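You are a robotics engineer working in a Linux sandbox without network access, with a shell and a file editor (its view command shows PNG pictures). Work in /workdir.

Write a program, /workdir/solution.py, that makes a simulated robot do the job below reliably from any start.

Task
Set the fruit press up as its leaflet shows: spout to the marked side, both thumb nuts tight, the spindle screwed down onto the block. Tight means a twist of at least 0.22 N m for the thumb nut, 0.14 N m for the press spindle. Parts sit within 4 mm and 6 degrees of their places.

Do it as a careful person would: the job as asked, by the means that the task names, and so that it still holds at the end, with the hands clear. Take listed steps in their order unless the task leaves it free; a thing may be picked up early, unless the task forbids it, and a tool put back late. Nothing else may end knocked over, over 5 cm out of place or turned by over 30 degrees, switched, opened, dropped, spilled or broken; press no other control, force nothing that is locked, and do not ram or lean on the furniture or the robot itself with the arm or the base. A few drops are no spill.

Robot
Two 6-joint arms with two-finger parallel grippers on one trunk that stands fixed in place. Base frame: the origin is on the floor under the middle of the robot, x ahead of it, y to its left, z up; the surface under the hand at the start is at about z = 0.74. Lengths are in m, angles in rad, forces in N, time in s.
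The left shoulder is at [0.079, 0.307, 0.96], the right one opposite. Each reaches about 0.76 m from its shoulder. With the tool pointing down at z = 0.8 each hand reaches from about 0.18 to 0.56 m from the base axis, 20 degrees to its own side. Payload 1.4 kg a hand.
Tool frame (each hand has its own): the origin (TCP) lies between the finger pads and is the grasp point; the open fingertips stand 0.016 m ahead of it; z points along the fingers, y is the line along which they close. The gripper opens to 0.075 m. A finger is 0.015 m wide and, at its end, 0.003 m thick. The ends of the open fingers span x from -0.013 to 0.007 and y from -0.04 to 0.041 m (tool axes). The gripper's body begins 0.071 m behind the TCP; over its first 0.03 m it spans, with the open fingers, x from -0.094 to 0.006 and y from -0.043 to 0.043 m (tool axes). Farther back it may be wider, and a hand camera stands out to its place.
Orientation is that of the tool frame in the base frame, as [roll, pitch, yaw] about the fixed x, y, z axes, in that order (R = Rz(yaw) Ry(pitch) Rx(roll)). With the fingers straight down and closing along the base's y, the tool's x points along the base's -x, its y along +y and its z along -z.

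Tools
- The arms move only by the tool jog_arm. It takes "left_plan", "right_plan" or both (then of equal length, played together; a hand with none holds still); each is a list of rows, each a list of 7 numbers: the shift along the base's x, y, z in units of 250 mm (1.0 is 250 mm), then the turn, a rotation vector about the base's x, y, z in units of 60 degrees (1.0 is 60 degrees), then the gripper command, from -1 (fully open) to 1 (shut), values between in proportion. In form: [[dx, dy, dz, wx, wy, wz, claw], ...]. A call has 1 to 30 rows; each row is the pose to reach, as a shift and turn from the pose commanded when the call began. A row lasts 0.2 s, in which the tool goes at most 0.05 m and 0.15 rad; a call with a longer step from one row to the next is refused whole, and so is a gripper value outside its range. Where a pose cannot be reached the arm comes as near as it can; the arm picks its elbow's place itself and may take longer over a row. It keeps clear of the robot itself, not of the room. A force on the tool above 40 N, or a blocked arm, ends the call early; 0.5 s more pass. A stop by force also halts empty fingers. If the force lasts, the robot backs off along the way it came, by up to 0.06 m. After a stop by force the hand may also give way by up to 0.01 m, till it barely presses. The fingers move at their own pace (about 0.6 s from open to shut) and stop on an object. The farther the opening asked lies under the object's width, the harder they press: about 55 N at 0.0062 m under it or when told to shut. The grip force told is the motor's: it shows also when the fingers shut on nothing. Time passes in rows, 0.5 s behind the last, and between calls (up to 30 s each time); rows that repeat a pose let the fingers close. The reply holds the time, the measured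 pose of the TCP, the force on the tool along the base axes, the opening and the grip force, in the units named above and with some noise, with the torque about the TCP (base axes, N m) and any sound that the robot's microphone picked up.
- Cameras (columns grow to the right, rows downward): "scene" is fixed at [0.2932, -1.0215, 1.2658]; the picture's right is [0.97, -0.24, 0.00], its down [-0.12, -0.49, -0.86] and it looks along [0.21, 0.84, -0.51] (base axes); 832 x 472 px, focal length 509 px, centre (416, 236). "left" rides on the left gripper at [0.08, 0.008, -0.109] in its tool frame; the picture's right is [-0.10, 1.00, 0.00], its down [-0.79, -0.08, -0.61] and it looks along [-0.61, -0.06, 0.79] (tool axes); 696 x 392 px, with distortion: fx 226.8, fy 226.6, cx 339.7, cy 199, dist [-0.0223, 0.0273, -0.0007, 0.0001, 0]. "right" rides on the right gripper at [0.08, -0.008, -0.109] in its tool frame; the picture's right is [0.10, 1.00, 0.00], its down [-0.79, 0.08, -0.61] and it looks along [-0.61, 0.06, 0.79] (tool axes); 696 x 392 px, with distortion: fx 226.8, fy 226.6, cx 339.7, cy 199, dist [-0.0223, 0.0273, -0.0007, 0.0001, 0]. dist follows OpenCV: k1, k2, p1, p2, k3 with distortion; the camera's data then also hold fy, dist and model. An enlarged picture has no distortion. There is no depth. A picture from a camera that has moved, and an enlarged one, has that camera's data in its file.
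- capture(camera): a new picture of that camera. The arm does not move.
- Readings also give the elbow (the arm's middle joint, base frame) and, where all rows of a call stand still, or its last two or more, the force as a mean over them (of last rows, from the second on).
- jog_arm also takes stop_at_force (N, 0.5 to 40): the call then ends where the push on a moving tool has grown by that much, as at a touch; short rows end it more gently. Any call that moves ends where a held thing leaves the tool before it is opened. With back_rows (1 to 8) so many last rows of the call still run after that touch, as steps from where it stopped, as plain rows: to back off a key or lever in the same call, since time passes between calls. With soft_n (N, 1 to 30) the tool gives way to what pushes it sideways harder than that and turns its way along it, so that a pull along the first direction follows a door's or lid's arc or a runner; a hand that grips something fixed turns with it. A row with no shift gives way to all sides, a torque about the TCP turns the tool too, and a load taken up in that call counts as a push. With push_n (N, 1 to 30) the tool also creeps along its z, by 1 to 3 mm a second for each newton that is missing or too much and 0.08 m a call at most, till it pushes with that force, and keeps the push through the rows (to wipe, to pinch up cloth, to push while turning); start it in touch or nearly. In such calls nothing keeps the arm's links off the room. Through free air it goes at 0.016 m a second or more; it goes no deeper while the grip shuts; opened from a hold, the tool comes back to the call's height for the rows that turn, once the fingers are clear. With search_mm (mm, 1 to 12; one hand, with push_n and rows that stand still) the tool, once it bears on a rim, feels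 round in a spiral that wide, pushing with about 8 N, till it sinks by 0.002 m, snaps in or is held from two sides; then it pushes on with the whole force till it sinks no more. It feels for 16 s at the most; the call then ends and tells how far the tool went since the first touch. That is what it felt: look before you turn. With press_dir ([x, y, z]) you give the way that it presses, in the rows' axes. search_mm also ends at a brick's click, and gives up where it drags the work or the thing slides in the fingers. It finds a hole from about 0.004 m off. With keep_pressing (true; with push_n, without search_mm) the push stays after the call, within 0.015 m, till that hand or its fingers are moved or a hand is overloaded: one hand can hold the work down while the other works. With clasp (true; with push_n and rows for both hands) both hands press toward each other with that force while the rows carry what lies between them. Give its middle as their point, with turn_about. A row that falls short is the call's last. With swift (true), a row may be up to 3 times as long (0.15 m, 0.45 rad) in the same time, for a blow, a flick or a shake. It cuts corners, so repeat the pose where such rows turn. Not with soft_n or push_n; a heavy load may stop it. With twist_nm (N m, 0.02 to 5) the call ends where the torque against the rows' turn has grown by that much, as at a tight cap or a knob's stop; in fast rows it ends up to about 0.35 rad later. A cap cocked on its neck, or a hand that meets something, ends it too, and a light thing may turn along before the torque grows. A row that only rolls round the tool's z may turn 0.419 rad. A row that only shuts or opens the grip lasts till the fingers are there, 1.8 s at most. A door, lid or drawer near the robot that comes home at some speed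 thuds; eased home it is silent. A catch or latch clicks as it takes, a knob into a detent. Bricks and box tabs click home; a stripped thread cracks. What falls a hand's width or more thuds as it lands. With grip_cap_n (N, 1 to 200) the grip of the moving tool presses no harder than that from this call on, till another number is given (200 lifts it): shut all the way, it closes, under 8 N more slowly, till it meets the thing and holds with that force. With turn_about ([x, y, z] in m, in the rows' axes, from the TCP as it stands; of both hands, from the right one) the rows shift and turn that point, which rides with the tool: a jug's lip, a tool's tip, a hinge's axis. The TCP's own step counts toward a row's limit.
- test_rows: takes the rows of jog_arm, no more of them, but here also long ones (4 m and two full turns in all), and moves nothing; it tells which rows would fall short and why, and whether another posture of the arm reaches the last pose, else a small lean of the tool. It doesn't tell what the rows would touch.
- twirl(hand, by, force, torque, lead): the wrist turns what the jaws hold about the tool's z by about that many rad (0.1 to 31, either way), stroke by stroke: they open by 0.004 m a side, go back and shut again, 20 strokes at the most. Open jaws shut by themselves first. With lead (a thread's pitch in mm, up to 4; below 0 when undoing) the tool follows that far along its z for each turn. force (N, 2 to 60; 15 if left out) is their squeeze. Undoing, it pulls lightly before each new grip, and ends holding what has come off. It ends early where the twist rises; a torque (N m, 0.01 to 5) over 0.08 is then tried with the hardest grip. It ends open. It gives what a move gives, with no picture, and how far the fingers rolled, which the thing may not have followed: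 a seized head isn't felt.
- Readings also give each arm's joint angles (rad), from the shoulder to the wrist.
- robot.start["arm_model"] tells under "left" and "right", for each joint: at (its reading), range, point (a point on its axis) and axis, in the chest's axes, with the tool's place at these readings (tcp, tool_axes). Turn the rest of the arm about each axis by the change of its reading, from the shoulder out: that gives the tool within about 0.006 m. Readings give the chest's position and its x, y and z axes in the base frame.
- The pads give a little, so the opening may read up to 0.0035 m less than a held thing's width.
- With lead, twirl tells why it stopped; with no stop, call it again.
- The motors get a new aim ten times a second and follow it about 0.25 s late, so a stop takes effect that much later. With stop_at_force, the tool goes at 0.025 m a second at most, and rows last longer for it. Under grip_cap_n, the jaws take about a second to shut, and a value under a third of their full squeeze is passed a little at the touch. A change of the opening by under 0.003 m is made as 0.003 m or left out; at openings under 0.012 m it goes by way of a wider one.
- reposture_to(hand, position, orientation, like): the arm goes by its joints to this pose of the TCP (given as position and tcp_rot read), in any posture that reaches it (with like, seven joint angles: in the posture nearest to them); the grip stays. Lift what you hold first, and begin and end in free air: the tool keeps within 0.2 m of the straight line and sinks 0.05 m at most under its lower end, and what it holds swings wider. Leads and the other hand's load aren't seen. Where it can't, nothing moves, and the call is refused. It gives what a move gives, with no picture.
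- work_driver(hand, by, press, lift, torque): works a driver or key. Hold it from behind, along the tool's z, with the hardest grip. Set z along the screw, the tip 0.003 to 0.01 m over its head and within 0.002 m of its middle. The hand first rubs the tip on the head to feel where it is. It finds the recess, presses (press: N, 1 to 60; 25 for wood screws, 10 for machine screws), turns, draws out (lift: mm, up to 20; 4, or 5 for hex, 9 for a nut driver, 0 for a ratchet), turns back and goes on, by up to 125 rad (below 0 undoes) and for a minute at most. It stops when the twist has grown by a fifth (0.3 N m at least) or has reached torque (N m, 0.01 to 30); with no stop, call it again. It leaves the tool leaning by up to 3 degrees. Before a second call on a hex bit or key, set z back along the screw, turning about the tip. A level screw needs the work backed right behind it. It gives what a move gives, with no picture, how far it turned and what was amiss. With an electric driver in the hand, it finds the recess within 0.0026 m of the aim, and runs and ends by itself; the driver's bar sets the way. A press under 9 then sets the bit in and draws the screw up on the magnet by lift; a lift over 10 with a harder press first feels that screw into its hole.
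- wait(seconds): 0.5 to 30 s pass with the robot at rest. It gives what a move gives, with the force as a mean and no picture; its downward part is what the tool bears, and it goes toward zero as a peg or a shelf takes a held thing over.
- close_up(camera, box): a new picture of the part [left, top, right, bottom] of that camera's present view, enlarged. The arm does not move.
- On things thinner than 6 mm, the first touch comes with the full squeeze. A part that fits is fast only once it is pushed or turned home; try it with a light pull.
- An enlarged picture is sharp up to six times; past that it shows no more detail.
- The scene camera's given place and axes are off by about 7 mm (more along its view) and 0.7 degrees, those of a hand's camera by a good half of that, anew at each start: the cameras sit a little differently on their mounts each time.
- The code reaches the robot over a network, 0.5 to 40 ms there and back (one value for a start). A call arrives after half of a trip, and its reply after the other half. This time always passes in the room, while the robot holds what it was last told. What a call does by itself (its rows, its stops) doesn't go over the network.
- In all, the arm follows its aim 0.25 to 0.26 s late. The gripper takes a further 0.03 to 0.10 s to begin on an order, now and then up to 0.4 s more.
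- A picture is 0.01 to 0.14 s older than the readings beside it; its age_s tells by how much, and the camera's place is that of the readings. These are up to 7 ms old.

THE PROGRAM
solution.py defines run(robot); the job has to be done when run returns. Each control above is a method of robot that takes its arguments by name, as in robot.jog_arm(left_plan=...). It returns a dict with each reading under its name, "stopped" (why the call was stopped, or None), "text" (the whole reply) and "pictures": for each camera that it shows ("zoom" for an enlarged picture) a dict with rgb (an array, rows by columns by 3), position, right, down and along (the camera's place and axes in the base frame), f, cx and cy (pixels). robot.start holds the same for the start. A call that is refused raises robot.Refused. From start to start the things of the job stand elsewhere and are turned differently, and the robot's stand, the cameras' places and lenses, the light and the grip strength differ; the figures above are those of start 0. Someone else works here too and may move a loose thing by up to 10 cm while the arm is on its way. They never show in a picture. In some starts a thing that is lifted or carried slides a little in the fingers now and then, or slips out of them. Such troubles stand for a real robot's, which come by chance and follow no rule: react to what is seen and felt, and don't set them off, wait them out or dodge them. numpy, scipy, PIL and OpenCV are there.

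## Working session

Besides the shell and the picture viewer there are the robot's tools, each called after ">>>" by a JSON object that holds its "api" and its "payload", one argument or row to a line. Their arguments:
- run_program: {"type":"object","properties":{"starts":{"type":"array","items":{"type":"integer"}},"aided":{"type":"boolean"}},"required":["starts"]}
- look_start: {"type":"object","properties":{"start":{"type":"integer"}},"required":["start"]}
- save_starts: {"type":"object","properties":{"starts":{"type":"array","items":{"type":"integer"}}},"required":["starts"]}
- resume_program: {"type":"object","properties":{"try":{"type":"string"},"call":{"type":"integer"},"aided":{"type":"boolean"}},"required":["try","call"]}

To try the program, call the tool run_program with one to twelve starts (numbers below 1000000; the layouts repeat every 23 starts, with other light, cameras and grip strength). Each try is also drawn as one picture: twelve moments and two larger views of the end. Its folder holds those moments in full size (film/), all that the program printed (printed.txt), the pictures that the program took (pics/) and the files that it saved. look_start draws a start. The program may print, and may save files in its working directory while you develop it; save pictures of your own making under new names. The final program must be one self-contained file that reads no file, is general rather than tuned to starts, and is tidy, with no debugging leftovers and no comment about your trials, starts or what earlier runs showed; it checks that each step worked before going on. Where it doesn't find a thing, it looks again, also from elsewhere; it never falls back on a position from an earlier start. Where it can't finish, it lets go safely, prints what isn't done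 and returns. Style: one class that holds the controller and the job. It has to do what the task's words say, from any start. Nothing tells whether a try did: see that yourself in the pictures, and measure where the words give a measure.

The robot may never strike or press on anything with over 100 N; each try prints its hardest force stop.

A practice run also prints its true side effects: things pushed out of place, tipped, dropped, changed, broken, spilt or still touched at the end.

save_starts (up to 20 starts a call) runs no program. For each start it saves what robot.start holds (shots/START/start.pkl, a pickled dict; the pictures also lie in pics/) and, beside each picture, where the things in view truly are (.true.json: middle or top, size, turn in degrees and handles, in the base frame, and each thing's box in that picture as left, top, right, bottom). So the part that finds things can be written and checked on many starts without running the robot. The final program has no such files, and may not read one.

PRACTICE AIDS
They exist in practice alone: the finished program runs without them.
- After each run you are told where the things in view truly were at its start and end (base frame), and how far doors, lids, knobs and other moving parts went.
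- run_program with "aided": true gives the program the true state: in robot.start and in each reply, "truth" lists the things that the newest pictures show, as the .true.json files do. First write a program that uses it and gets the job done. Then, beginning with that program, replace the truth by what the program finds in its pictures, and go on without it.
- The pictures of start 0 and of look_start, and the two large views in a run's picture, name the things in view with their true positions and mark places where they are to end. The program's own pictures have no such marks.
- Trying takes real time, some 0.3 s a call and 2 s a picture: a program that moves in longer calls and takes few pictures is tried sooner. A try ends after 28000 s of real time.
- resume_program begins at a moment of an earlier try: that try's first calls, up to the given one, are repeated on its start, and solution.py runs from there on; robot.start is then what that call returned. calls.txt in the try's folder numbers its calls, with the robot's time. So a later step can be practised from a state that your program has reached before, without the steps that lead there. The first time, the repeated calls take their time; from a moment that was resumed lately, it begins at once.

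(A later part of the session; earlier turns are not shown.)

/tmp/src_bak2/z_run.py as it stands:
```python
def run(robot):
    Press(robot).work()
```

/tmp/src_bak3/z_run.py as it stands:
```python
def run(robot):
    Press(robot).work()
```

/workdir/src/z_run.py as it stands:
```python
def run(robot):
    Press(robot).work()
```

```bash
cd /workdir/runs; sed -n '/INSTALL spindle/,$p' 023_start58/dev.txt | grep -v "Trying again: stopped" | cut -c1-140 | head -32
```

```text
INSTALL spindle
[847 1122s] plan spindle right cost 6.79 final tilt 49 heading -8 at [-0.021   0.003   0.0852]
[850 1133s] look right spindle 0.71 [-2.3, -0.8, 0.2, -0.6, 1.3, -0.9] vs true [0.6, 1.9, -2.8, 0.0, 0.6, 0.3]
[852 1134s] look right spindle 0.67 [2.5, 2.5, 0.1, 0.0, -0.3, 0.2] vs true [3.1, 4.4, -2.7, 0.0, 0.2, 0.6]
[862 1147s] took right spindle 0.0212
Trying again: the fingers missed the spindle
[867 1154s] look right spindle 0.22 [1.5, 2.4, -0.4, -0.4, 1.5, -3.5] vs true [24.9, -2.6, -3.1, 0.2, 1.8, 34.1]
[869 1158s] look right spindle 0.16 [-0.2, 3.9, 0.9, -3.6, 2.5, -1.3] vs true [23.1, -1.0, -1.7, -2.5, 3.7, 36.2]
[873 1167s] scan right spindle 0.3 1.0 [ 0.7612 -0.9325  0.7521] 
[877 1174s] scan left spindle 0.57 0.16 [ 0.758  -0.8902  0.7462] vs true [214.9, -124.4, 2.4, 0.5, -1.4, -126.8]
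[878 1174s] scan left spindle 0.23 1.0 [0.8746 0.4329 0.7442] 
[879 1174s] scan left spindle 0.22 1.0 [0.8245 0.3513 0.7427] 
[882 1176s] scan right spindle 0.69 1.0 [ 0.5455 -0.7654  0.7417] vs true [1.8, -0.6, -2.1, 0.9, 1.1, -0.6]
[885 1182s] look right spindle 0.67 [-1.5, 0.3, -0.5, -0.3, 0.8, -0.1] vs true [0.3, -0.2, -2.6, 0.6, 2.0, -0.8]
[885 1182s] plan spindle right cost 5.96 final tilt 48 heading -24 at [0.021  0.003  0.0852]
[887 1189s] look right spindle 0.52 [-0.7, 1.7, -0.7, 0.3, -1.4, -0.1] vs true [-0.4, 1.5, -3.3, 0.9, 0.6, -0.8]
[889 1191s] look right spindle 0.54 [3.0, 2.7, -0.1, -0.1, 0.2, 0.7] vs true [2.6, 4.1, -3.5, 0.8, 0.8, -0.2]
[898 1199s] took right spindle 0.0128
[901 1202s] hold right spindle 0.56 [-0.5, -0.3, 2.2, -1.0, -0.3, -0.0] 
[901 1202s] plan spindle right cost 5.47 stage [ 0.5122 -0.0207] tilt 48 heading 39 at 
[908 1222s] hold right spindle 0.63 [0.3, 0.4, -0.1, 0.1, -0.0, 0.2] 
[914 1229s] look right spindle 0.59 [-0.1, -1.4, -1.5, -0.2, 1.6, 0.3] vs true [-4.2, -4.8, -1.5, -0.2, 1.6, -0.6]
[914 1229s] plan spindle right cost 3.82 final tilt 4 heading -231 at [0.     0.002  0.0473]
[916 1240s] look right spindle 0.34 [10.8, 16.3, -0.3, 4.7, -0.6, -1.0] vs true [6.5, 11.6, -1.8, 4.5, 1.0, -1.5]
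Trying again: the spindle is not where it was
  [920] stopped: stopped in row 8 (right hand): the force on the tool passed its limit at 40 N (the readings are from after the stop); the c
  [922] stopped: stopped in row 3 (right hand): the force on the tool passed its limit at 40 N (the readings are from after the stop); the c
  [924] stopped: stopped in row 6 (right hand): the force on the tool passed its limit at 40 N (the readings are from after the stop); the c
  [926] stopped: stopped in row 6 (right hand): the force on the tool passed its limit at 40 N (the readings are from after the stop); the c
  [928] stopped: stopped in row 5 (right hand): the force on the tool passed its limit at 40 N (the readings are from after the stop); the c
  [930] stopped: stopped in row 6 (right hand): the force on the tool passed its limit at 40 N (the readings are from after the stop); the c
  [932] stopped: stopped in row 5 (right hand): the force on the tool passed its limit at 40 N (the readings are from after the stop); the c
```

```bash
cd /workdir; ls; wc -l src/*; ls runs | tail -15; cat dev/build.sh
```

```text
dev
pics
runs
shots
solution.py
src
start0
  217 src/a_geometry.py
   81 src/b_parts.py
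  146 src/c_arm.py
  218 src/d_vision.py
   96 src/e_grips.py
  212 src/f_hands.py
  167 src/g_sight.py
  167 src/h_find.py
  345 src/i_move.py
  105 src/k_screw.py
   36 src/m_job.py
    2 src/z_run.py
 1792 total
022_start38
022_start40
022_start42
023_start25
023_start26
023_start30
023_start31
023_start34
023_start37
023_start39
023_start41
023_start46
023_start51
023_start58
023_start65
#!/bin/bash
# build.sh [experiment]
cd /workdir; python - "$@" <<'P'
import glob,sys,os
out=''
for f in sorted(glob.glob('src/*.py')):
    s=open(f).read().rstrip('\n')+'\n'
    if len(sys.argv)>1 and f.endswith('z_run.py'): continue
    out+=('' if not out else '\n' if s.startswith('    ') else '\n\n')+s
if len(sys.argv)==1:
    import re
    out=re.sub(r'\n    def note\(self, \*items\):\n        pass\n','',out); out=re.sub(r'(?m)^ +self\.note\(.*\n','',out)
if len(sys.argv)>1:
    out+=open('dev/hook.py').read()
    out+='SNAP=%r\n'%(open(os.environ['SNAP'],'rb').read() if os.environ.get('SNAP') else None)
    for a in sys.argv[1:]: out+=open(f'dev/{a}.py').read()
open('solution.py','w').write(out); compile(out,'s','exec'); print(out.count('\n'),'lines')
P
```

```bash
cd /workdir; cat src/a_geometry.py src/b_parts.py src/c_arm.py
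```

```text
"""Sets the fruit press up: pan, basket, plate, block, beam, thumb nuts, spindle.

The hand cameras find each part by matching its outline. The press frame serves as the
reference that corrects the arms' readings. One hand works while the other one watches.
Poses are 4 x 4 matrices in the base frame; a part's origin is the middle of its foot.
"""
import cv2
import numpy as np
from numpy.linalg import inv, norm
from scipy.optimize import least_squares
from scipy.sparse import csr_matrix
from scipy.sparse.csgraph import dijkstra
from scipy.spatial import ConvexHull
from scipy.spatial.transform import Rotation

PI = np.pi
EYE = np.eye(4)
TABLE_Z = 0.74
SIDE = {"left": 1, "right": -1}
OTHER = {"left": "right", "right": "left"}


# Poses. All of these also take stacks of poses.

def shift(x=0.0, y=0.0, z=0.0):
    offsets = np.stack(np.broadcast_arrays(x, y, z), -1)
    pose = np.zeros(offsets.shape[:-1] + (4, 4)) + EYE
    pose[..., :3, 3] = offsets
    return pose


def turn(axis, angle):
    i, j = {"x": (1, 2), "y": (2, 0), "z": (0, 1)}[axis]
    pose = np.zeros(np.shape(angle) + (4, 4)) + EYE
    pose[..., i, i] = pose[..., j, j] = np.cos(angle)
    pose[..., j, i] = np.sin(angle)
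    pose[..., i, j] = -np.sin(angle)
    return pose


def rigid(rotation, position):
    pose = shift(*np.moveaxis(np.asarray(position, float), -1, 0))
    pose[..., :3, :3] = rotation
    return pose


def apply(pose, points):
    return np.atleast_2d(points) @ np.swapaxes(pose[..., :3, :3], -1, -2) + pose[..., None, :3, 3]


def nudge(pose, delta):
    """The pose shifted by delta[:3] and turned about its own origin by delta[3:]."""
    spin = Rotation.from_rotvec(delta[..., 3:]).as_matrix()
    return rigid(spin @ pose[..., :3, :3], pose[..., :3, 3] + delta[..., :3])


def gap(start, end):
    """The nudge that leads from start to end."""
    spin = end[..., :3, :3] @ np.swapaxes(start[..., :3, :3], -1, -2)
    return np.concatenate([(end - start)[..., :3, 3], Rotation.from_matrix(spin).as_rotvec()], -1)


def blend(start, end, count):
    return nudge(start, np.linspace(0, 1, count)[:, None] * gap(start, end))


def yaw_of(pose):
    return np.arctan2(pose[1, 0], pose[0, 0])


def heading_of(tool):
    """The bearing toward which a tool with level jaws faces."""
    return np.arctan2(tool[1, 1], tool[0, 1]) - PI / 2


def lean_of(pose):
    return np.arccos(np.clip(pose[2, 2], -1, 1))


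def wrap(angle, period=2 * PI):
    return (angle + period / 2) % period - period / 2


def unit(vectors):
    return vectors / (norm(vectors, axis=-1, keepdims=True) + 1e-12)


def carried(covariance, lever):
    """The covariance of a pose, told for a point at this lever from its origin."""
    jacobian = np.eye(6)
    jacobian[:3, 3:] = np.cross(np.eye(3), lever).T
    return jacobian @ covariance @ jacobian.T


def spread(across, up, lean, yaw):
    return np.diag(np.square([across, across, up, lean, lean, yaw]))


# Shapes: edges that a camera can match, and solids that block a hand or a view.

def ring(radius, z, count, place=EYE, arc=(0, 2 * PI), lobes=0.0):
    angles = arc[0] + (arc[1] - arc[0]) * (np.arange(count)[:, None] + [0.5, 0.501]) / count
    radii = radius + lobes * np.cos(8 * angles)
    pairs = apply(place, np.stack([radii * np.cos(angles), radii * np.sin(angles), 0 * angles + z], -1))
    return [("edge", pairs[:, 0], unit(pairs[:, 1] - pairs[:, 0]))]


def line(start, end, count, place=EYE):
    start, end = apply(place, [start, end])
    points = start + (np.arange(count)[:, None] + 0.5) / count * (end - start)
    return [("edge", points, np.tile(unit(end - start), (count, 1)))]


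def tube(radius, low, high, count=0, place=EYE, bore=-1.0):
    """A cylinder along z, with count points on each of its two outlines."""
    return [("tube", inv(place), radius, low, high, bore, count)]


def hull(corners):
    corners = np.array(corners, float)
    mesh = ConvexHull(corners)
    return [("hull", np.unique(mesh.equations.round(7), axis=0), corners[mesh.simplices])]


def box(low, high, counts=None):
    spans = np.array([low, high], float).T
    corners = [(x, y, z) for x in spans[0] for y in spans[1] for z in spans[2]]
    parts = hull(corners)
    for axis, count in enumerate(counts or ()):
        for corner in corners:
            if count and corner[axis] == low[axis]:
                inset = np.eye(3)[axis] * 0.003
                parts += line(corner + inset, np.where(inset > 0, high, corner) - inset, count)
    return parts


def skin(solid):
    """Balls (x, y, z, radius) that stand for a solid when it is checked for clearance."""
    if solid[0] == "hull":
        weights = np.array([(a, b, 24 - a - b) for a in range(25) for b in range(25 - a)]) / 24
        points = (weights @ solid[2]).reshape(-1, 3)
        points = points[np.unique((points / 0.014).round(), axis=0, return_index=True)[1]]
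        sides = np.linspace(solid[2], np.roll(solid[2], 1, axis=1), 4).reshape(-1, 3)
        points = np.unique(np.vstack([sides, points]).round(5), axis=0)
        return np.c_[points, np.zeros(len(points))]
    _, local, radius, low, high, _, _ = solid
    if high - low > 2.2 * radius:
        heights = np.linspace(low + radius, high - radius, int((high - low) / radius) + 1)
        return np.c_[apply(inv(local), np.outer(heights, [0, 0, 1])), 0 * heights + radius]
    heights = np.linspace(low, high, int((high - low) / 0.03) + 2)
    points = np.vstack([ring(radius, z, int(radius * 450) + 4, inv(local))[0][1] for z in heights])
    return np.c_[points, np.zeros(len(points))]


def shape(parts, pad=0.0):
    edges = [part for part in parts if part[0] == "edge"] or [("edge", np.zeros((0, 3)), np.zeros((0, 3)))]
    solids = [part for part in parts if part[0] != "edge"]
    points = np.vstack([edge[1] for edge in edges])
    balls = np.vstack([skin(solid) for solid in solids]) + [0, 0, 0, pad] if solids else np.c_[points, 0 * points[:, 0]]
    middle = (balls[:, :3].min(0) + balls[:, :3].max(0)) / 2
    return dict(points=points, tangents=np.vstack([edge[2] for edge in edges]), solids=solids, balls=balls,
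                middle=middle, radius=(norm(balls[:, :3] - middle, axis=1) + balls[:, 3]).max())


def distance(form, points):
    """How far points (in the shape's axes) are from the shape; below zero inside it."""
    result = np.full(len(points), np.inf)
    for solid in form["solids"]:
        if solid[0] == "hull":
            away = (points @ solid[1][:, :3].T + solid[1][:, 3]).max(1)
        else:
            _, local, radius, low, high, bore, _ = solid
            x, y, z = apply(local, points).T
            sides = np.array([np.maximum(np.hypot(x, y) - radius, bore - np.hypot(x, y)),
                              np.maximum(low - z, z - high)])
            away = np.hypot(*np.maximum(sides, 0)) + np.minimum(sides.max(0), 0)
        result = np.minimum(result, away)
    return result


def hidden(form, eye, points, pad):
    """Which points (in the shape's axes) the shape, grown by pad, hides from the eye."""
    result = np.zeros(len(points), bool)
    for solid in form["solids"]:
        if solid[0] == "hull":
            outside = points @ solid[1][:, :3].T + solid[1][:, 3] - pad
            rate = (eye - points) @ solid[1][:, :3].T + 1e-12
            enter = np.where(rate < 0, -outside / rate, 0).max(1)
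            leave = np.where(rate > 0, -outside / rate, 1).min(1)
            result |= np.maximum(enter, 0) < np.minimum(leave, 1)
        else:
            _, local, radius, low, high, bore, _ = solid
            start = apply(local, points)
            ray = apply(local, eye) - start + 1e-12
            ends = np.clip((np.array([[low - pad], [high + pad]]) - start[:, 2]) / ray[:, 2], 0, 1)
            enter, leave = ends.min(0), ends.max(0)
            nearest = -(start[:, :2] * ray[:, :2]).sum(1) / (ray[:, :2] ** 2).sum(1)
            steps = np.array([np.clip(nearest, enter, leave), enter, leave])
            off_axis = norm(start[:, :2] + steps[..., None] * ray[:, :2], axis=2)
            result |= (enter < leave) & (off_axis[0] < radius + pad) & (off_axis[1:].max(0) > bore - pad)
    return result


def contours(form, eye):
    """Points and tangents of the shape's edges, with the outlines of its cylinders for this eye."""
    points, tangents = [form["points"]], [form["tangents"]]
    for solid in form["solids"]:
        if solid[0] == "tube" and solid[6]:
            _, local, radius, low, high, _, count = solid
            x, y, _ = apply(local, eye)[0]
            angles = np.arctan2(y, x) + np.repeat([-1, 1], count) * np.arccos(radius / max(np.hypot(x, y), radius))
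            heights = np.tile(low + (high - low) * (np.arange(count) + 0.5) / count, 2)
            points.append(apply(inv(local), np.c_[radius * np.cos(angles), radius * np.sin(angles), heights]))
            tangents.append(np.tile(local[2, :3], (2 * count, 1)))
    return np.vstack(points), np.vstack(tangents)


# The parts of the press. The frame's x runs through its posts; the spout's side is -y.

POST_X, POST_TOP, STUD_TOP, BASE_TOP = 0.088, 0.155, 0.192, 0.025
BEAM_TOP, BAR_Z = 0.021, 0.0852
PINS = turn("z", np.radians([45, 135, -70, -110])) @ shift(x=0.072)
ACROSS = turn("y", PI / 2)


def frame_shape():
    parts = box((-0.111, -0.079, 0.0044), (0.111, 0.079, 0.024), (30, 24, 0))
    for post in shift(x=np.array([-POST_X, POST_X])):
        parts += (tube(0.0082, BASE_TOP, POST_TOP, 20, post) + ring(0.0082, 0.026, 12, post)
                  + ring(0.0082, POST_TOP, 12, post) + tube(0.0046, POST_TOP, STUD_TOP - 0.001, 10, post)
                  + ring(0.004, STUD_TOP - 0.0005, 8, post))
    for pin in PINS:
        parts += tube(0.0035, BASE_TOP, BASE_TOP + 0.012, 0, pin)
    return shape(parts)


def pan_shape():
    arc = (0.22 - PI / 2, 1.5 * PI - 0.22)
    parts = (tube(0.066, 0.002, 0.0213, 4, bore=0.063) + tube(0.064, 0, 0.004) + tube(0.04, 0, 0.009)
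             + ring(0.066, 0.0213, 70, arc=arc) + ring(0.063, 0.0213, 70, arc=arc) + ring(0.066, 0.0023, 50, arc=arc)
             + ring(0.0427, 0.0044, 30) + ring(0.04, 0.009, 44) + box((-0.013, -0.0974, 0.006), (0.013, -0.065, 0.008)))
    for side in (-1, 1):
        inner, outer = 0.0099 * side, 0.0131 * side
        parts += (box((min(inner, outer), -0.0974, 0.006), (max(inner, outer), -0.065, 0.0193))
                  + line((outer, -0.0974, 0.006), (outer, -0.0974, 0.0193), 6))
        for x, z in ((inner, 0.0193), (outer, 0.0193), (outer, 0.006)):
            parts += line((x, -0.068, z), (x, -0.0964, z), 12)
    return shape(parts)


def basket_shape():
    parts = (tube(0.051, 0, 0.084, bore=0.0442) + tube(0.0442, 0, 0.062)
             + ring(0.051, 0.084, 72) + ring(0.0442, 0.084, 72))
    for low, high in ((0.0092, 0.0202), (0.0573, 0.0666)):
        parts += tube(0.0522, low, high, 4, bore=0.051) + ring(0.0522, low, 50) + ring(0.0522, high, 50)
    return shape(parts)


def plate_shape():
    return shape(tube(0.0421, 0.001, 0.0103, 3) + tube(0.0407, 0, 0.012) + ring(0.0421, 0.0103, 70)
                 + ring(0.0407, 0.012, 50) + ring(0.0416, 0.0003, 50) + tube(0.0128, 0.012, 0.0258, 6)
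                 + tube(0.011, 0.012, 0.028) + ring(0.0128, 0.0126, 24) + ring(0.0128, 0.0258, 24) + ring(0.011, 0.028, 24))


def spindle_shape():
    bar = shift(z=BAR_Z) @ ACROSS
    return shape(tube(0.0044, 0.001, 0.03, 12) + ring(0.0036, 0, 12) + tube(0.0059, 0.03, 0.0747, 20)
                 + ring(0.0059, 0.03, 10) + tube(0.011, 0.0747, 0.094, 8) + ring(0.011, 0.0747, 24)
                 + ring(0.011, 0.094, 24) + tube(0.0066, -0.0281, 0.0281, 30, bar)
                 + ring(0.0066, -0.0281, 16, bar) + ring(0.0066, 0.0281, 16, bar))


def leaflet_shape():
    page = np.array([(-0.21, 0, 0), (0.21, 0, 0), (0.21, 0.13, 0.267), (-0.21, 0.13, 0.267)])
    edges = [line(page[index - 1], page[index], count)[0] for index, count in enumerate((40, 70, 40, 30))]
    return shape(hull([*page, (-0.21, 0.25, 0), (0.21, 0.25, 0)]) + edges)


SHAPES = {
    "frame": frame_shape(),
    "pan": pan_shape(),
    "basket": basket_shape(),
    "plate": plate_shape(),
    "block": shape(tube(0.0238, 0, 0.0307, 12) + ring(0.024, 0.0307, 50) + ring(0.0237, 0, 50)
                   + ring(0.0238, 0.0158, 30) + ring(0.011, 0.0319, 40)),
    "beam": shape(box((-0.1078, -0.0178, 0), (0.1078, 0.0178, BEAM_TOP), (36, 10, 5))
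                  + ring(0.0051, BEAM_TOP, 20, shift(x=-POST_X)) + ring(0.0051, BEAM_TOP, 20, shift(x=POST_X))
                  + ring(0.0142, 0.022, 30) + ring(0.0054, 0.022, 20)),
    "nut": shape(tube(0.0163, 0.008, 0.0212) + tube(0.0109, 0, 0.008, 3) + ring(0.0109, 0, 30)
                 + ring(0.0052, 0.0212, 16) + ring(0.0169, 0.0212, 72, lobes=0.00066) + ring(0.0169, 0.008, 56, lobes=0.00066)),
    "spindle": spindle_shape(),
    "rest": shape(box((-0.075, -0.025, 0), (0.075, 0.025, 0.0414), (40, 14, 12))),
    "leaflet": leaflet_shape(),
}
SPOUT = SHAPES["pan"]["points"][:, 1] < -0.067
SHAPES["spout"] = dict(SHAPES["pan"], points=SHAPES["pan"]["points"][SPOUT], tangents=SHAPES["pan"]["tangents"][SPOUT],
                       solids=[solid[:6] + (0,) if solid[0] == "tube" else solid for solid in SHAPES["pan"]["solids"]])
SHAPES["nut 1"] = SHAPES["nut 2"] = SHAPES["nut"]
# The arm. Joints: base, shoulder, elbow, wrist pitch, wrist swing, roll.

LINKS = (("z", (0.02, 0, 0)), ("y", (0, 0, 0.264)), ("y", (-0.06, 0, 0.245)),
         ("y", (0, 0, 0.074)), ("x", (0, 0, 0)), ("z", (0.044, 0, 0.1663)))
LOWEST = np.array([-2.5, -1.536, 0.4, -1.536, -1.45, -2.059])
HIGHEST = np.array([2.5, 2.059, 3.054, 1.536, 1.45, 2.059])
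# An arm's errors: six zero errors, six sags, the shift and turn of its stand, the turn of its camera.
USUAL_ERRORS = np.array([0] * 6 + [0, 0.03, -0.02, 0.09, 0.07, 0] + [0, 0, 0, 0, -0.015, 0] + [0] * 3)
ERROR_SPREAD = np.array([0.003, 0.015, 0.02, 0.07, 0.04, 0.05, 0.001, 0.015, 0.03, 0.05, 0.07, 0.001,
                         0.015, 0.007, 0.007, 0.006, 0.009, 0.007, 0.007, 0.007, 0.007])
FULL_GAPE = 0.075
PINCH = np.array([-0.001, 0, 0.009])


def finger(side):
    tip = [(0.006, 0, 0.016), (-0.004, 0, 0.016), (0.006, 0.0035, 0.016), (-0.004, 0.003, 0.016)]
    knee = [(0.007, 0, -0.0145), (-0.034, 0, -0.0145), (0.007, 0.0074, -0.0145), (-0.034, 0.007, -0.0145)]
    root = [(0.007, 0.003, -0.066), (0.007, 0.027, -0.066), (0.007, 0.022, -0.05), (-0.094, 0, -0.066),
            (-0.094, 0.018, -0.066), (-0.094, 0, -0.046), (-0.094, 0.018, -0.046), (-0.045, 0.027, -0.066)]
    return shape(hull(np.multiply(tip + knee, [1, side, 1])) + hull(np.multiply(knee + root, [1, side, 1])))


def fingertips():
    """The outlines of the open fingers as the hand's camera sees them."""
    strokes = [((0.006, 0.0035, 0.015), (0.007, 0.00735, -0.0145), 20),
               ((0.007, 0.00735, -0.0145), (0.007, 0.0133, -0.03), 12),
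               ((-0.0025, 0, 0.015), (-0.0209, 0, -0.005), 16),
               ((0.006, 0.0007, 0.016), (0.006, 0.0023, 0.016), 4)]
    return shape([edge for side in (-1, 1) for start, end, count in strokes
                  for edge in line(start, end, count, np.diag([1, side, 1, 1]) @ shift(y=FULL_GAPE / 2))])


FINGERS = {side: finger(side) for side in (-1, 1)}
FINGERTIPS = fingertips()
ARM_SHAPES = {
    1: shape(tube(0.038, 0.06, 0.29)),
    2: shape(tube(0.035, 0.02, 0.27, place=shift(x=-0.06))),
    3: shape(tube(0.036, -0.04, 0.06) + tube(0.038, -0.115, -0.02, place=shift(z=0.07) @ ACROSS)),
    6: shape(box((-0.094, -0.043, -0.086), (0.006, 0.043, -0.06)) + tube(0.03, -0.2, -0.075, place=shift(x=-0.044))
             + tube(0.018, -0.125, -0.075, place=shift(x=-0.086))
             + tube(0.008, -0.02, 0.065, place=shift(z=-0.116) @ ACROSS), pad=0.004),
}
CAMERA_SHAPE = shape(box((-0.015, -0.014, -0.026), (0.015, 0.014, 0.001)), pad=0.004)
GRIPPER, BARE_ARM, LOAD = slice(3, 6), slice(0, 7), slice(7, None)
TRUNK = shape(box((-0.08, -0.46, 0.8), (0.183, 0.46, 0.868)) + tube(0.035, 0.8, 1.6, place=shift(x=-0.02)))
WALL = shape(box((-3, 0, -3), (3, 3, 3)))


def jaw_bodies(tool, gape):
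    return [(form, tool @ shift(y=side * gape / 2)) for side, form in FINGERS.items()]


def camera_mount(hand):
    return turn("z", 0.0976 * SIDE[hand]) @ shift(x=0.0805, z=-0.109) @ turn("y", -0.6588) @ turn("z", PI / 2)


def shoulder(hand):
    return shift(0.06, 0.3 * SIDE[hand], 0.96)


def links(hand, joints):
    """The frames of the six joints and of the tool."""
    pose, frames = shoulder(hand), []
    for index, (axis, reach) in enumerate(LINKS):
        frames.append(pose @ turn(axis, joints[..., index]))
        pose = frames[-1] @ shift(*reach)
    return frames + [pose]


def solve(hand, tool):
    """The joint angles for a tool pose; the elbow comes out straight where it is out of reach."""
    wrist = apply(tool, -np.array(LINKS[5][1]))[..., 0, :] - shoulder(hand)[:3, 3]
    base = np.arctan2(wrist[..., 1], wrist[..., 0])
    axes = turn("z", -base) @ tool
    pitch = np.arctan2(axes[..., 0, 2], axes[..., 2, 2]) % (2 * PI)
    out = np.hypot(wrist[..., 0], wrist[..., 1]) - 0.02 - 0.074 * np.sin(pitch)
    up = wrist[..., 2] - 0.074 * np.cos(pitch)
    upper, fore = 0.264, np.hypot(0.06, 0.245)
    bend = np.arccos(np.clip((out ** 2 + up ** 2 - upper ** 2 - fore ** 2) / (2 * upper * fore), -1, 1))
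    lift = np.arctan2(out, up) - np.arctan2(fore * np.sin(bend), upper + fore * np.cos(bend))
    elbow = bend + np.arctan2(0.06, 0.245)
    return np.stack([base, lift, elbow, pitch - lift - elbow, -np.arcsin(np.clip(axes[..., 1, 2], -1, 1)),
                     np.arctan2(axes[..., 1, 0], axes[..., 1, 1])], -1)


def slack(joints):
    return np.minimum(joints - LOWEST, HIGHEST - joints).min(-1)


def levers(frames):
    """The lever of the hand's weight about each joint."""
    weight = apply(frames[5], (0, 0, 0.04))[..., 0, :]
    return np.stack([-np.cross(frame[..., :3, "xyz".index(axis)], weight - frame[..., :3, 3])[..., 2]
                     for frame, (axis, _) in zip(frames, LINKS)], -1)


def pinch(point, heading, tilt):
    """The tool pose that pinches a point, jaws level, the fingers tilted toward the heading."""
    return shift(*point) @ turn("z", heading) @ turn("y", PI - np.asarray(tilt)) @ shift(*-PINCH)


def sagged(hand, joints, errors):
    """By how much the joints stand off their readings: zero errors, and sag under the hand's weight."""
    return errors[:6] + errors[6:12] * levers(links(hand, joints))


def stand(hand, errors):
    return nudge(shoulder(hand), errors[12:18]) @ inv(shoulder(hand))


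def true_links(hand, joints, errors):
    """The frames of the joints and of the tool where they truly are at these readings."""
    return stand(hand, errors) @ np.array(links(hand, joints + sagged(hand, joints, errors)))


def clearance(movers, obstacles, floor=TABLE_Z):
    """The room (up to 0.06) that shapes have among obstacles, for each of their stacked poses."""
    points = np.concatenate([apply(poses, form["balls"][:, :3]) for form, poses in movers], -2)
    radii = np.concatenate([form["balls"][:, 3] for form, _ in movers])
    room = np.minimum(points[..., 2] - floor, 0.06 + radii)
    squares = np.einsum("...i,...i", points, points)
    for form, pose in obstacles:
        middle = apply(pose, form["middle"])[0]
        near = squares - 2 * points @ middle + middle @ middle < (form["radius"] + 0.06 + radii) ** 2
        if near.any():
            room[near] = np.minimum(room[near], distance(form, apply(inv(pose), points[near])))
    return (room - radii).min(-1)


def lazy_path(lengths, passable):
    """The shortest way from node 0 to node 1 whose edges are all passable, or None."""
    checked = set()
    while True:
        total, previous = dijkstra(csr_matrix(lengths), indices=1, return_predecessors=True)
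        if np.isinf(total[0]):
            return None
        path = [0]
        while path[-1] != 1:
            path.append(previous[path[-1]])
        fresh = [edge for edge in zip(path, path[1:]) if edge not in checked]
        barred = [edge for edge in fresh if not passable(*edge)]
        if not barred:
            return path
        checked.update(fresh)
        for a, b in barred:
            lengths[a, b] = lengths[b, a] = 0
```

```bash
cd /workdir; cat src/d_vision.py src/e_grips.py
```

```text
# Matching a shape's edges to a picture.

def features(rgb):
    """Brightness and two colour differences, on a log scale so that the light matters little."""
    red, green, blue = cv2.split(np.log(cv2.GaussianBlur(rgb.astype(np.float32), (0, 0), 0.8) + 25))
    return np.dstack([(red + green + blue) / 3, 1.5 * (red - green), 1.3 * ((red + green) / 2 - blue)])


def project(picture, points):
    local = apply(inv(picture["pose"]), points)
    return local[..., :2] / np.maximum(local[..., 2:], 1e-3) * picture["f"] + picture["centre"]


def sample(image, pixels):
    return cv2.remap(image, pixels.astype(np.float32), None, cv2.INTER_LINEAR, borderMode=cv2.BORDER_REPLICATE)


def in_view(picture, pixels):
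    return ((pixels > 3) & (pixels < np.array(picture["rgb"].shape[1::-1]) - 4)).all(-1)


def blocked(bodies, eye, points, pad=0.001):
    result = np.zeros(len(points), bool)
    rays = unit(points - eye)
    for form, pose in bodies:
        middle = apply(pose, form["middle"])[0] - eye
        near = np.flatnonzero(middle @ middle - np.maximum(rays @ middle, 0) ** 2 < (form["radius"] + 0.005) ** 2)
        if len(near):
            local = inv(pose)
            result[near] |= hidden(form, apply(local, eye)[0], apply(local, points[near]), pad)
    return result


def outline(picture, form, pose, bodies):
    """The edge points of a shape that the picture shows: places, pixels and normals."""
    eye = picture["pose"][:3, 3]
    points, tangents = contours(form, apply(inv(pose), eye)[0])
    points, tangents = apply(pose, points), tangents @ pose[:3, :3].T
    pixels = project(picture, points)
    seen = in_view(picture, pixels) & (abs((tangents * unit(points - eye)).sum(1)) < 0.985)
    seen[seen] = ~(blocked([(form, pose)], eye, points[seen], -0.0004) | blocked(bodies, eye, points[seen]))
    along = unit(project(picture, points[seen] + 1e-4 * tangents[seen]) - pixels[seen])
    return points[seen], pixels[seen], along[:, ::-1] * [-1, 1]


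def crossings(picture, pixels, normals, reach):
    """Where edges cross each normal within reach (pixels), and how clear they are (0 to 1)."""
    track = pixels[:, None] + np.arange(-reach - 2, reach + 3)[:, None] * normals[:, None]
    sideways = (normals[:, ::-1] * [1.5, -1.5])[:, None]
    profile = sum(sample(picture["features"], track + k * sideways) for k in (-1, 0, 1))
    slope = norm(profile[:, 2:] - profile[:, :-2], axis=2) / 6
    before, here, after = slope[:, :-2], slope[:, 1:-1], slope[:, 2:]
    peak = (here > before) & (here >= after)
    places = np.arange(-reach, reach + 1) + peak * 0.5 * (before - after) / np.minimum(before - 2 * here + after, -1e-9)
    return places, peak * here ** 2 / (here ** 2 + 0.04 ** 2)


def edge_tensor(picture, blur):
    """The direction and clearness of the edges at each pixel."""
    if blur not in picture["tensors"]:
        image = cv2.GaussianBlur(picture["features"], (0, 0), blur)
        across, down = (cv2.Sobel(image, -1, dx, 1 - dx) * max(1, blur) / 8 for dx in (1, 0))
        tensor = np.dstack([(across * across).sum(2), (across * down).sum(2), (down * down).sum(2)])
        total = tensor[..., :1] + tensor[..., 2:]
        picture["tensors"][blur] = tensor / np.sqrt((total + 1e-9) * (total + 0.04 ** 2))
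    return picture["tensors"][blur]


def edge_fits(picture, blur, pixels, normals):
    """How well rows of pixels lie on edges with each row's normal (0 to 1)."""
    tensor = sample(edge_tensor(picture, blur), pixels)
    x, y = normals.T[..., None]
    return np.square(tensor[..., 0] * x * x + 2 * tensor[..., 1] * x * y + tensor[..., 2] * y * y)


def slide(picture, form, pose, bodies, reach):
    """Shifts a pose across the view, by up to reach (m), to where its outline lies on edges best. Also tells how well."""
    points, pixels, normals = outline(picture, form, pose, bodies)
    if len(points) < 12:
        return pose, 0.0
    scale = picture["f"] / apply(inv(picture["pose"]), points)[:, 2].mean()
    stride = max(1.0, reach * scale / 22)
    steps = np.arange(-22, 23) * stride
    steps = np.stack(np.meshgrid(steps, steps), -1).reshape(-1, 2)
    steps = steps[norm(steps, axis=1) <= reach * scale + 1]
    some = slice(None, None, len(points) // 250 + 1)
    fits = edge_fits(picture, 0.35 * round(2 * stride), pixels[some, None] + steps, normals[some]).mean(0)
    best = steps[np.argmax(fits * (1 - 0.1 * (norm(steps, axis=1) / (reach * scale + 1)) ** 2))]
    eye, middle = picture["pose"][:3, 3], points.mean(0)
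    moved = middle + picture["pose"][:3, :2] @ best / scale
    return shift(*(eye + unit(moved - eye) * norm(middle - eye) - middle)) @ pose, fits.max()


def match(pictures, form, guess, doubt, bodies=(), reach=0.0, widths=(9, 6, 4, 3, 2, 2), start=None):
    """Fits a shape's pose to the edges in pictures, given a guess and its covariance.

    Gives the pose, its covariance and the share of its outline that lies on edges.
    """
    pose = guess if start is None else start
    pose = slide(pictures[0], form, pose, bodies, reach)[0] if reach else pose
    prior = inv(doubt)
    for width in widths:
        rows = []
        for picture in pictures:
            points, pixels, normals = outline(picture, form, pose, bodies)
            if len(points):
                local = apply(inv(picture["pose"]), points)
                slope = np.c_[normals, -(normals * local[:, :2]).sum(1) / local[:, 2]] * picture["f"] / local[:, 2:]
                slope = slope @ picture["pose"][:3, :3].T
                rows.append((np.c_[slope, np.cross(points - pose[:3, 3], slope)],
                             *crossings(picture, pixels, normals, width + 2)))
        if sum(len(row[0]) for row in rows) < 20:
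            return guess, doubt, 0.0
        jacobian, places, strengths = (np.vstack(column) for column in zip(*rows))
        step, pull = np.zeros(6), prior @ gap(pose, guess)
        for sigma in width / np.array([2, 2.5, 3]):
            misses = places - (jacobian @ step)[:, None]
            weights = strengths * np.exp(-0.5 * (misses / sigma) ** 2)
            weights /= (weights.sum(1, keepdims=True) + 0.15) * 9 * sigma ** 2
            information = jacobian.T @ (jacobian * weights.sum(1, keepdims=True)) + prior
            step = np.linalg.solve(information, jacobian.T @ (weights * places).sum(1) + pull)
        pose = nudge(pose, step)
    tolerance = np.maximum(1.0, 0.0003 * norm(jacobian[:, :3], axis=1, keepdims=True))
    return pose, inv(information), (strengths * np.exp(-0.5 * (misses / tolerance) ** 2)).max(1).mean()


def seek(picture, form, guess, doubt, bodies, reach, tries=8, enough=0.66):
    """Matches a shape from its guessed pose and, unless that fits well, from poses around it."""
    best = match([picture], form, guess, doubt, bodies, reach)
    for offset in np.random.default_rng(0).multivariate_normal(np.zeros(6), doubt, tries):
        if best[2] < enough:
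            fit = match([picture], form, guess, doubt, bodies, reach, (14, 9, 6, 4, 3, 2, 2), nudge(guess, offset))
            best = max(best, fit, key=lambda each: each[2])
    return best


def recognise(picture, form, guesses, doubt, bodies, reach, finalists=4):
    """Matches a shape from those of many guessed poses whose outlines fit best."""
    slid = [(*slide(picture, form, guess, bodies, reach), guess) for guess in guesses]
    slid = sorted(slid, key=lambda each: each[1])[-finalists:]
    return max((match([picture], form, guess, doubt, bodies, 0, (14, 9, 6, 4, 3, 2, 2), pose) for pose, _, guess in slid),
               key=lambda fit: fit[2])


def by_spout(picture, pan, bodies):
    """The pan's pose turned to where the picture shows its spout, or None if it isn't plain to see."""
    poses, evidence = pan @ turn("z", np.radians(np.arange(0, 360, 2))), []
    for pose in poses:
        _, pixels, normals = outline(picture, SHAPES["spout"], pose, bodies)
        evidence.append((edge_fits(picture, 1.4, pixels[:, None], normals) - 0.3).sum() if len(pixels) else 0)
    return poses[np.argmax(evidence)] if max(evidence) > 11 else None


def make_out(picture, name, guess, doubt, bodies, reach, tries, enough=0.66):
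    """Seeks a part. The pan's round rim fits at any turn, so its spout is sought apart from it."""
    fit = seek(picture, SHAPES[name], guess, doubt, bodies, reach, tries, enough)
    turned = by_spout(picture, fit[0], bodies) if name == "pan" and fit[2] > 0.4 else None
    if turned is not None and abs(gap(fit[0], turned)[5]) > 0.04:
        return match([picture], SHAPES[name], turned, doubt, bodies, 0, (4, 3, 2, 2))
    return fit


def convincing(name, score):
    """Whether a match shows that the part is there. The spindle's shiny thread never matches as well."""
    return score > (0.44 if name == "spindle" else 0.5)


def patches(colours, seen, tone, size):
    """The cells of a map that are the middles of patches of this tone and size; the clearest first."""
    tolerance = np.array([0.2, 0.05, 0.05]) + 0.2 * np.abs(tone)
    likeness = np.exp(-0.5 * np.square((colours - tone) / tolerance).sum(2)) * seen
    contrast = cv2.GaussianBlur(likeness, (0, 0), size) - cv2.GaussianBlur(likeness, (0, 0), 2 * size)
    peaks = (contrast > 0.02) & seen & (contrast == cv2.dilate(contrast, np.ones((int(size) * 2 + 1,) * 2)))
    return sorted(zip(*np.nonzero(peaks)), key=lambda cell: -contrast[cell])


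def lettering(picture, frame):
    """How much brighter the middle of the frame's near face is than its ends."""
    x, z = np.meshgrid(np.linspace(-0.07, 0.07, 141), np.linspace(0.009, 0.018, 10))
    face = sample(picture["features"], project(picture, apply(frame, np.stack([x, 0 * x - 0.079, z], -1))))[..., 0]
    return (face[:, 42:99].mean(1) - np.median(np.c_[face[:, :35], face[:, -35:]], axis=1)).max()


# What things look like: their tone against the table's wood, the point in the middle of that patch,
# its size, and the turn after which they look the same. Big things come first, as they hide the small ones.

RED, BLACK = (-0.6, 1.08, 0.37), (-1.0, -0.13, -0.27)
LOOKS = {
    "frame": (RED, (0, 0, 0.02), 0.05, PI),
    "leaflet": ((0.25, -0.13, -0.28), (0, 0.02, 0.04), 0.08, PI),
    "basket": ((-0.38, 0.18, 0.33), (0, 0, 0.045), 0.035, 0),
    "pan": ((-0.17, -0.19, -0.32), (0, 0, 0.01), 0.035, 2 * PI),
    "beam": (RED, (0, 0, 0.015), 0.05, PI),
    "plate": ((0.05, 0.08, 0.26), (0, 0, 0.012), 0.025, 0),
    "block": ((-0.25, 0.24, 0.4), (0, 0, 0.016), 0.018, 0),
    "rest": ((0.1, 0.04, 0.22), (0, 0, 0.028), 0.035, PI),
    "nut 1": (BLACK, (0, 0, 0.014), 0.011, PI / 4),
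    "nut 2": (BLACK, (0, 0, 0.014), 0.011, PI / 4),
    "spindle": (BLACK, (0, 0, BAR_Z), 0.014, 2 * PI),
}
CELL, TALLEST = 0.005, 0.085
LIKELY, SURE = 0.53, 0.63
TABLE_MAP = np.stack(np.meshgrid(np.arange(-0.7, 0.7, CELL), np.arange(-0.36, 0.45, CELL), 0.0), -1)[:, :, 0]
LOOKOUTS = [(0, -0.5, 1.7), (-0.35, 0, 1.35), (0, 0.3, 1.0), (0.5, 0, 1.6), (-0.35, 0, 1.6), (-0.7, -0.5, 1.7), (0.9, -0.5, 1.7)]


def standing(name, point):
    """The poses, one for each turn, in which a thing has the middle of its patch at a point."""
    _, anchor, _, period = LOOKS[name]
    count = int(period * SHAPES[name]["radius"] / 0.008) + 1
    yaws = np.arctan2(point[1], point[0]) - PI / 2 + period * (np.arange(count) / count - 0.5)
    return shift(*point) @ turn("z", yaws) @ shift(*-apply(lying(name), anchor)[0]) @ lying(name)


def shown(picture, form, pose, bodies):
    """The share of a shape's outline that lies in the picture and isn't hidden by other bodies."""
    whole = dict(picture, centre=np.array(picture["rgb"].shape[1::-1]) / 2, f=1.0)
    return len(outline(picture, form, pose, bodies)[0]) / max(len(outline(whole, form, pose, [])[0]), 1)
# How the parts are gripped and where they go.

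TILTS = np.radians([-30, -20, -10, 0, 10, 20, 30, 40, 45, 50])
ANY_WAY = turn("z", np.arange(24) * PI / 12)
FINE_WAYS = turn("z", np.arange(96) * PI / 48)
EITHER_WAY = turn("z", np.array([0, PI]))
ONE_WAY = EYE[None]
RUN_UP, LIFT, HOVER = 0.05, 0.035, 0.015
ROUGH, DETOUR = 1.5, 3.5
EXITS = unit(np.array([(0, 0, 1), (0, -0.6, 0.8), (0, -0.9, 0.4), (0, -1, 0)]))[:, None] * np.arange(9)[:, None] * 0.02


def grips(poses, width, penalty=0.0):
    """Tool poses in a part's axes, each with the width between the jaws and a cost."""
    return [(pose, width, penalty) for pose in poses]


def wall_grips(radius, z, bearings, width):
    return [grip for bearing in np.radians(bearings) for side in (-1, 1)
            for grip in grips(turn("z", bearing) @ pinch((radius, 0, z), side * PI / 2, TILTS[2:]), width)]


def beam_grips():
    """Level grips across the beam, and grips that lean outward to fetch it from afar."""
    level = [grip for x in (-0.06, -0.045, -0.03, -0.015, 0, 0.02, 0.04)
             for grip in grips(pinch((x, 0, 0.012), 0, TILTS), 0.036, 300 * x * x)]
    leaning = [grip for x in (-0.06, -0.03, 0, 0.03, 0.06) for lean in np.radians([-12, -7, 7, 12])
               for grip in grips(shift(x, 0, 0.008 + 0.03 * abs(lean)) @ turn("x", lean) @ pinch((0, 0, 0), 0, TILTS[1:8:2]),
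                                 0.036, ROUGH + 8 * abs(lean) + 300 * x * x)]
    return level + leaning


def towing_grips():
    """Skewed grips that reach farthest out across the beam. They only serve to draw it along the table."""
    poses = np.array([shift(x) @ turn("z", side * skew) @ turn("x", side * lean) @ pinch((0, 0, 0), 0, tilt)
                      for x in (-0.03, 0, 0.03, 0.06) for side in (-1, 1) for skew in np.radians([15, 22, 29, 36])
                      for lean in np.radians([0, 7, 13]) for tilt in TILTS[-4:]])
    poses = shift(z=0.003 - clearance(jaw_bodies(poses, FULL_GAPE), [], 0)) @ poses
    rooms = clearance(jaw_bodies(poses, FULL_GAPE), [(SHAPES["beam"], EYE)], -1)
    return [(pose, FULL_GAPE, 0.015 / room + 8 * abs(pose[2, 1]) + 200 * pose[0, 3] ** 2)
            for pose, room in zip(poses, rooms) if room > 0.003]


def spindle_grips():
    """Grips on the shank, and grips on the handle to fetch it from afar."""
    tilts = np.radians([-105, -90, -75, -60, -50, -40, 60, 70, 80, 90, 100, 110, 120, 130, 140])
    shank = shift(z=0.047) @ turn("z", np.radians([[75], [90], [105]])) @ pinch((0, 0, 0), 0, tilts)
    handle = [grip for way in (0, PI) for x in (-0.021, 0.021) for skew in (-0.4, 0, 0.4)
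              for grip in grips(shift(z=BAR_Z) @ turn("x", -PI / 2) @ turn("z", way) @ shift(x, 0, 0.003) @ turn("z", skew)
                                @ pinch((0, 0, 0), 0, TILTS[4:]), 0.013, ROUGH + 4 * abs(skew))]
    shank = shank.reshape(-1, 4, 4)
    return grips(shank, 0.012) + grips(shank @ shift(z=-0.002), 0.012, 0.8) + handle


def handling(name, choices, turns, on, at, depth):
    """How a part is handled: its grips, the turns that leave it alike, what it sits on, where, and how deep in."""
    poses, widths, penalties = (np.array(column) for column in zip(*choices))
    return dict(name=name, grips=poses, widths=widths, penalties=penalties, gape=min(widths.max() + 0.02, FULL_GAPE),
                turns=turns, seatings=ANY_WAY if name == "spindle" else turns, on=on, at=at, depth=depth, spare=1.0)


def lying(name):
    """The pose in which a part rests on the table, around the origin."""
    return shift(z=0.008) @ turn("x", np.radians(85)) @ shift(z=-0.048) if name == "spindle" else EYE


def squeezed(name, pose):
    """A part's pose in the tool's axes once the flat jaws have turned it to fit them."""
    by_handle = name == "spindle" and apply(inv(pose), PINCH)[0, 2] > 0.07
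    for axis in (0, 2) if name == "beam" else (0,) if by_handle else (2,):
        spin = -np.arcsin(pose[1, axis]) * unit(np.cross(pose[:3, axis], (0, 1, 0)))
        pose = nudge(shift(*PINCH), np.r_[0, 0, 0, spin]) @ shift(*-PINCH) @ pose
    return pose


NUT_GRIPS = grips(pinch((0, 0, 0.0155), 0, TILTS), 0.033)
PARTS = {part["name"]: part for part in (
    handling("pan", wall_grips(0.0645, 0.0145, range(-60, 241, 15), 0.003), ONE_WAY, "frame", shift(z=0.026), 0.011),
    handling("basket", wall_grips(0.0476, 0.076, [0], 0.007), ANY_WAY, "pan", shift(z=0.03), 0.018),
    handling("plate", grips(pinch((0, 0, 0.0235), 0, TILTS), 0.025), ANY_WAY, "basket", shift(z=0.092), 0.023),
    handling("block", grips(pinch((0, 0, 0.02), 0, TILTS), 0.048), ANY_WAY, "plate", shift(z=0.104), 0.016),
    handling("beam", beam_grips(), EITHER_WAY, "frame", shift(z=0.156), 0.034),
    handling("nut 1", NUT_GRIPS, ANY_WAY, "frame", shift(-POST_X, 0, 0.186), 0.006),
    handling("nut 2", NUT_GRIPS, ANY_WAY, "frame", shift(POST_X, 0, 0.186), 0.006),
    handling("spindle", spindle_grips(), EITHER_WAY, "beam", shift(z=0.148), 0.03),
)}
TOWING = handling("beam", towing_grips(), EITHER_WAY, "frame", EYE, 0)
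NUT_THREAD = dict(grip=0.017, deeper=0.004, travel=0.0087, pitch=0.0015, gape=0.053, twist=0.42,
                  step=0.055, steps=23, spans=(15, 18, 22, 26, 30))
SPINDLE_THREAD = dict(grip=BAR_Z, deeper=0.008, travel=0.012, pitch=0.003, gape=FULL_GAPE, twist=0.32,
                      step=0.028, steps=18, spans=(21,))
THREADS = {"nut 1": NUT_THREAD, "nut 2": NUT_THREAD, "spindle": SPINDLE_THREAD}


def turning_grip(name, point, heading, tilt):
    return pinch(point, heading, tilt) @ shift(z=THREADS[name]["deeper"])
```

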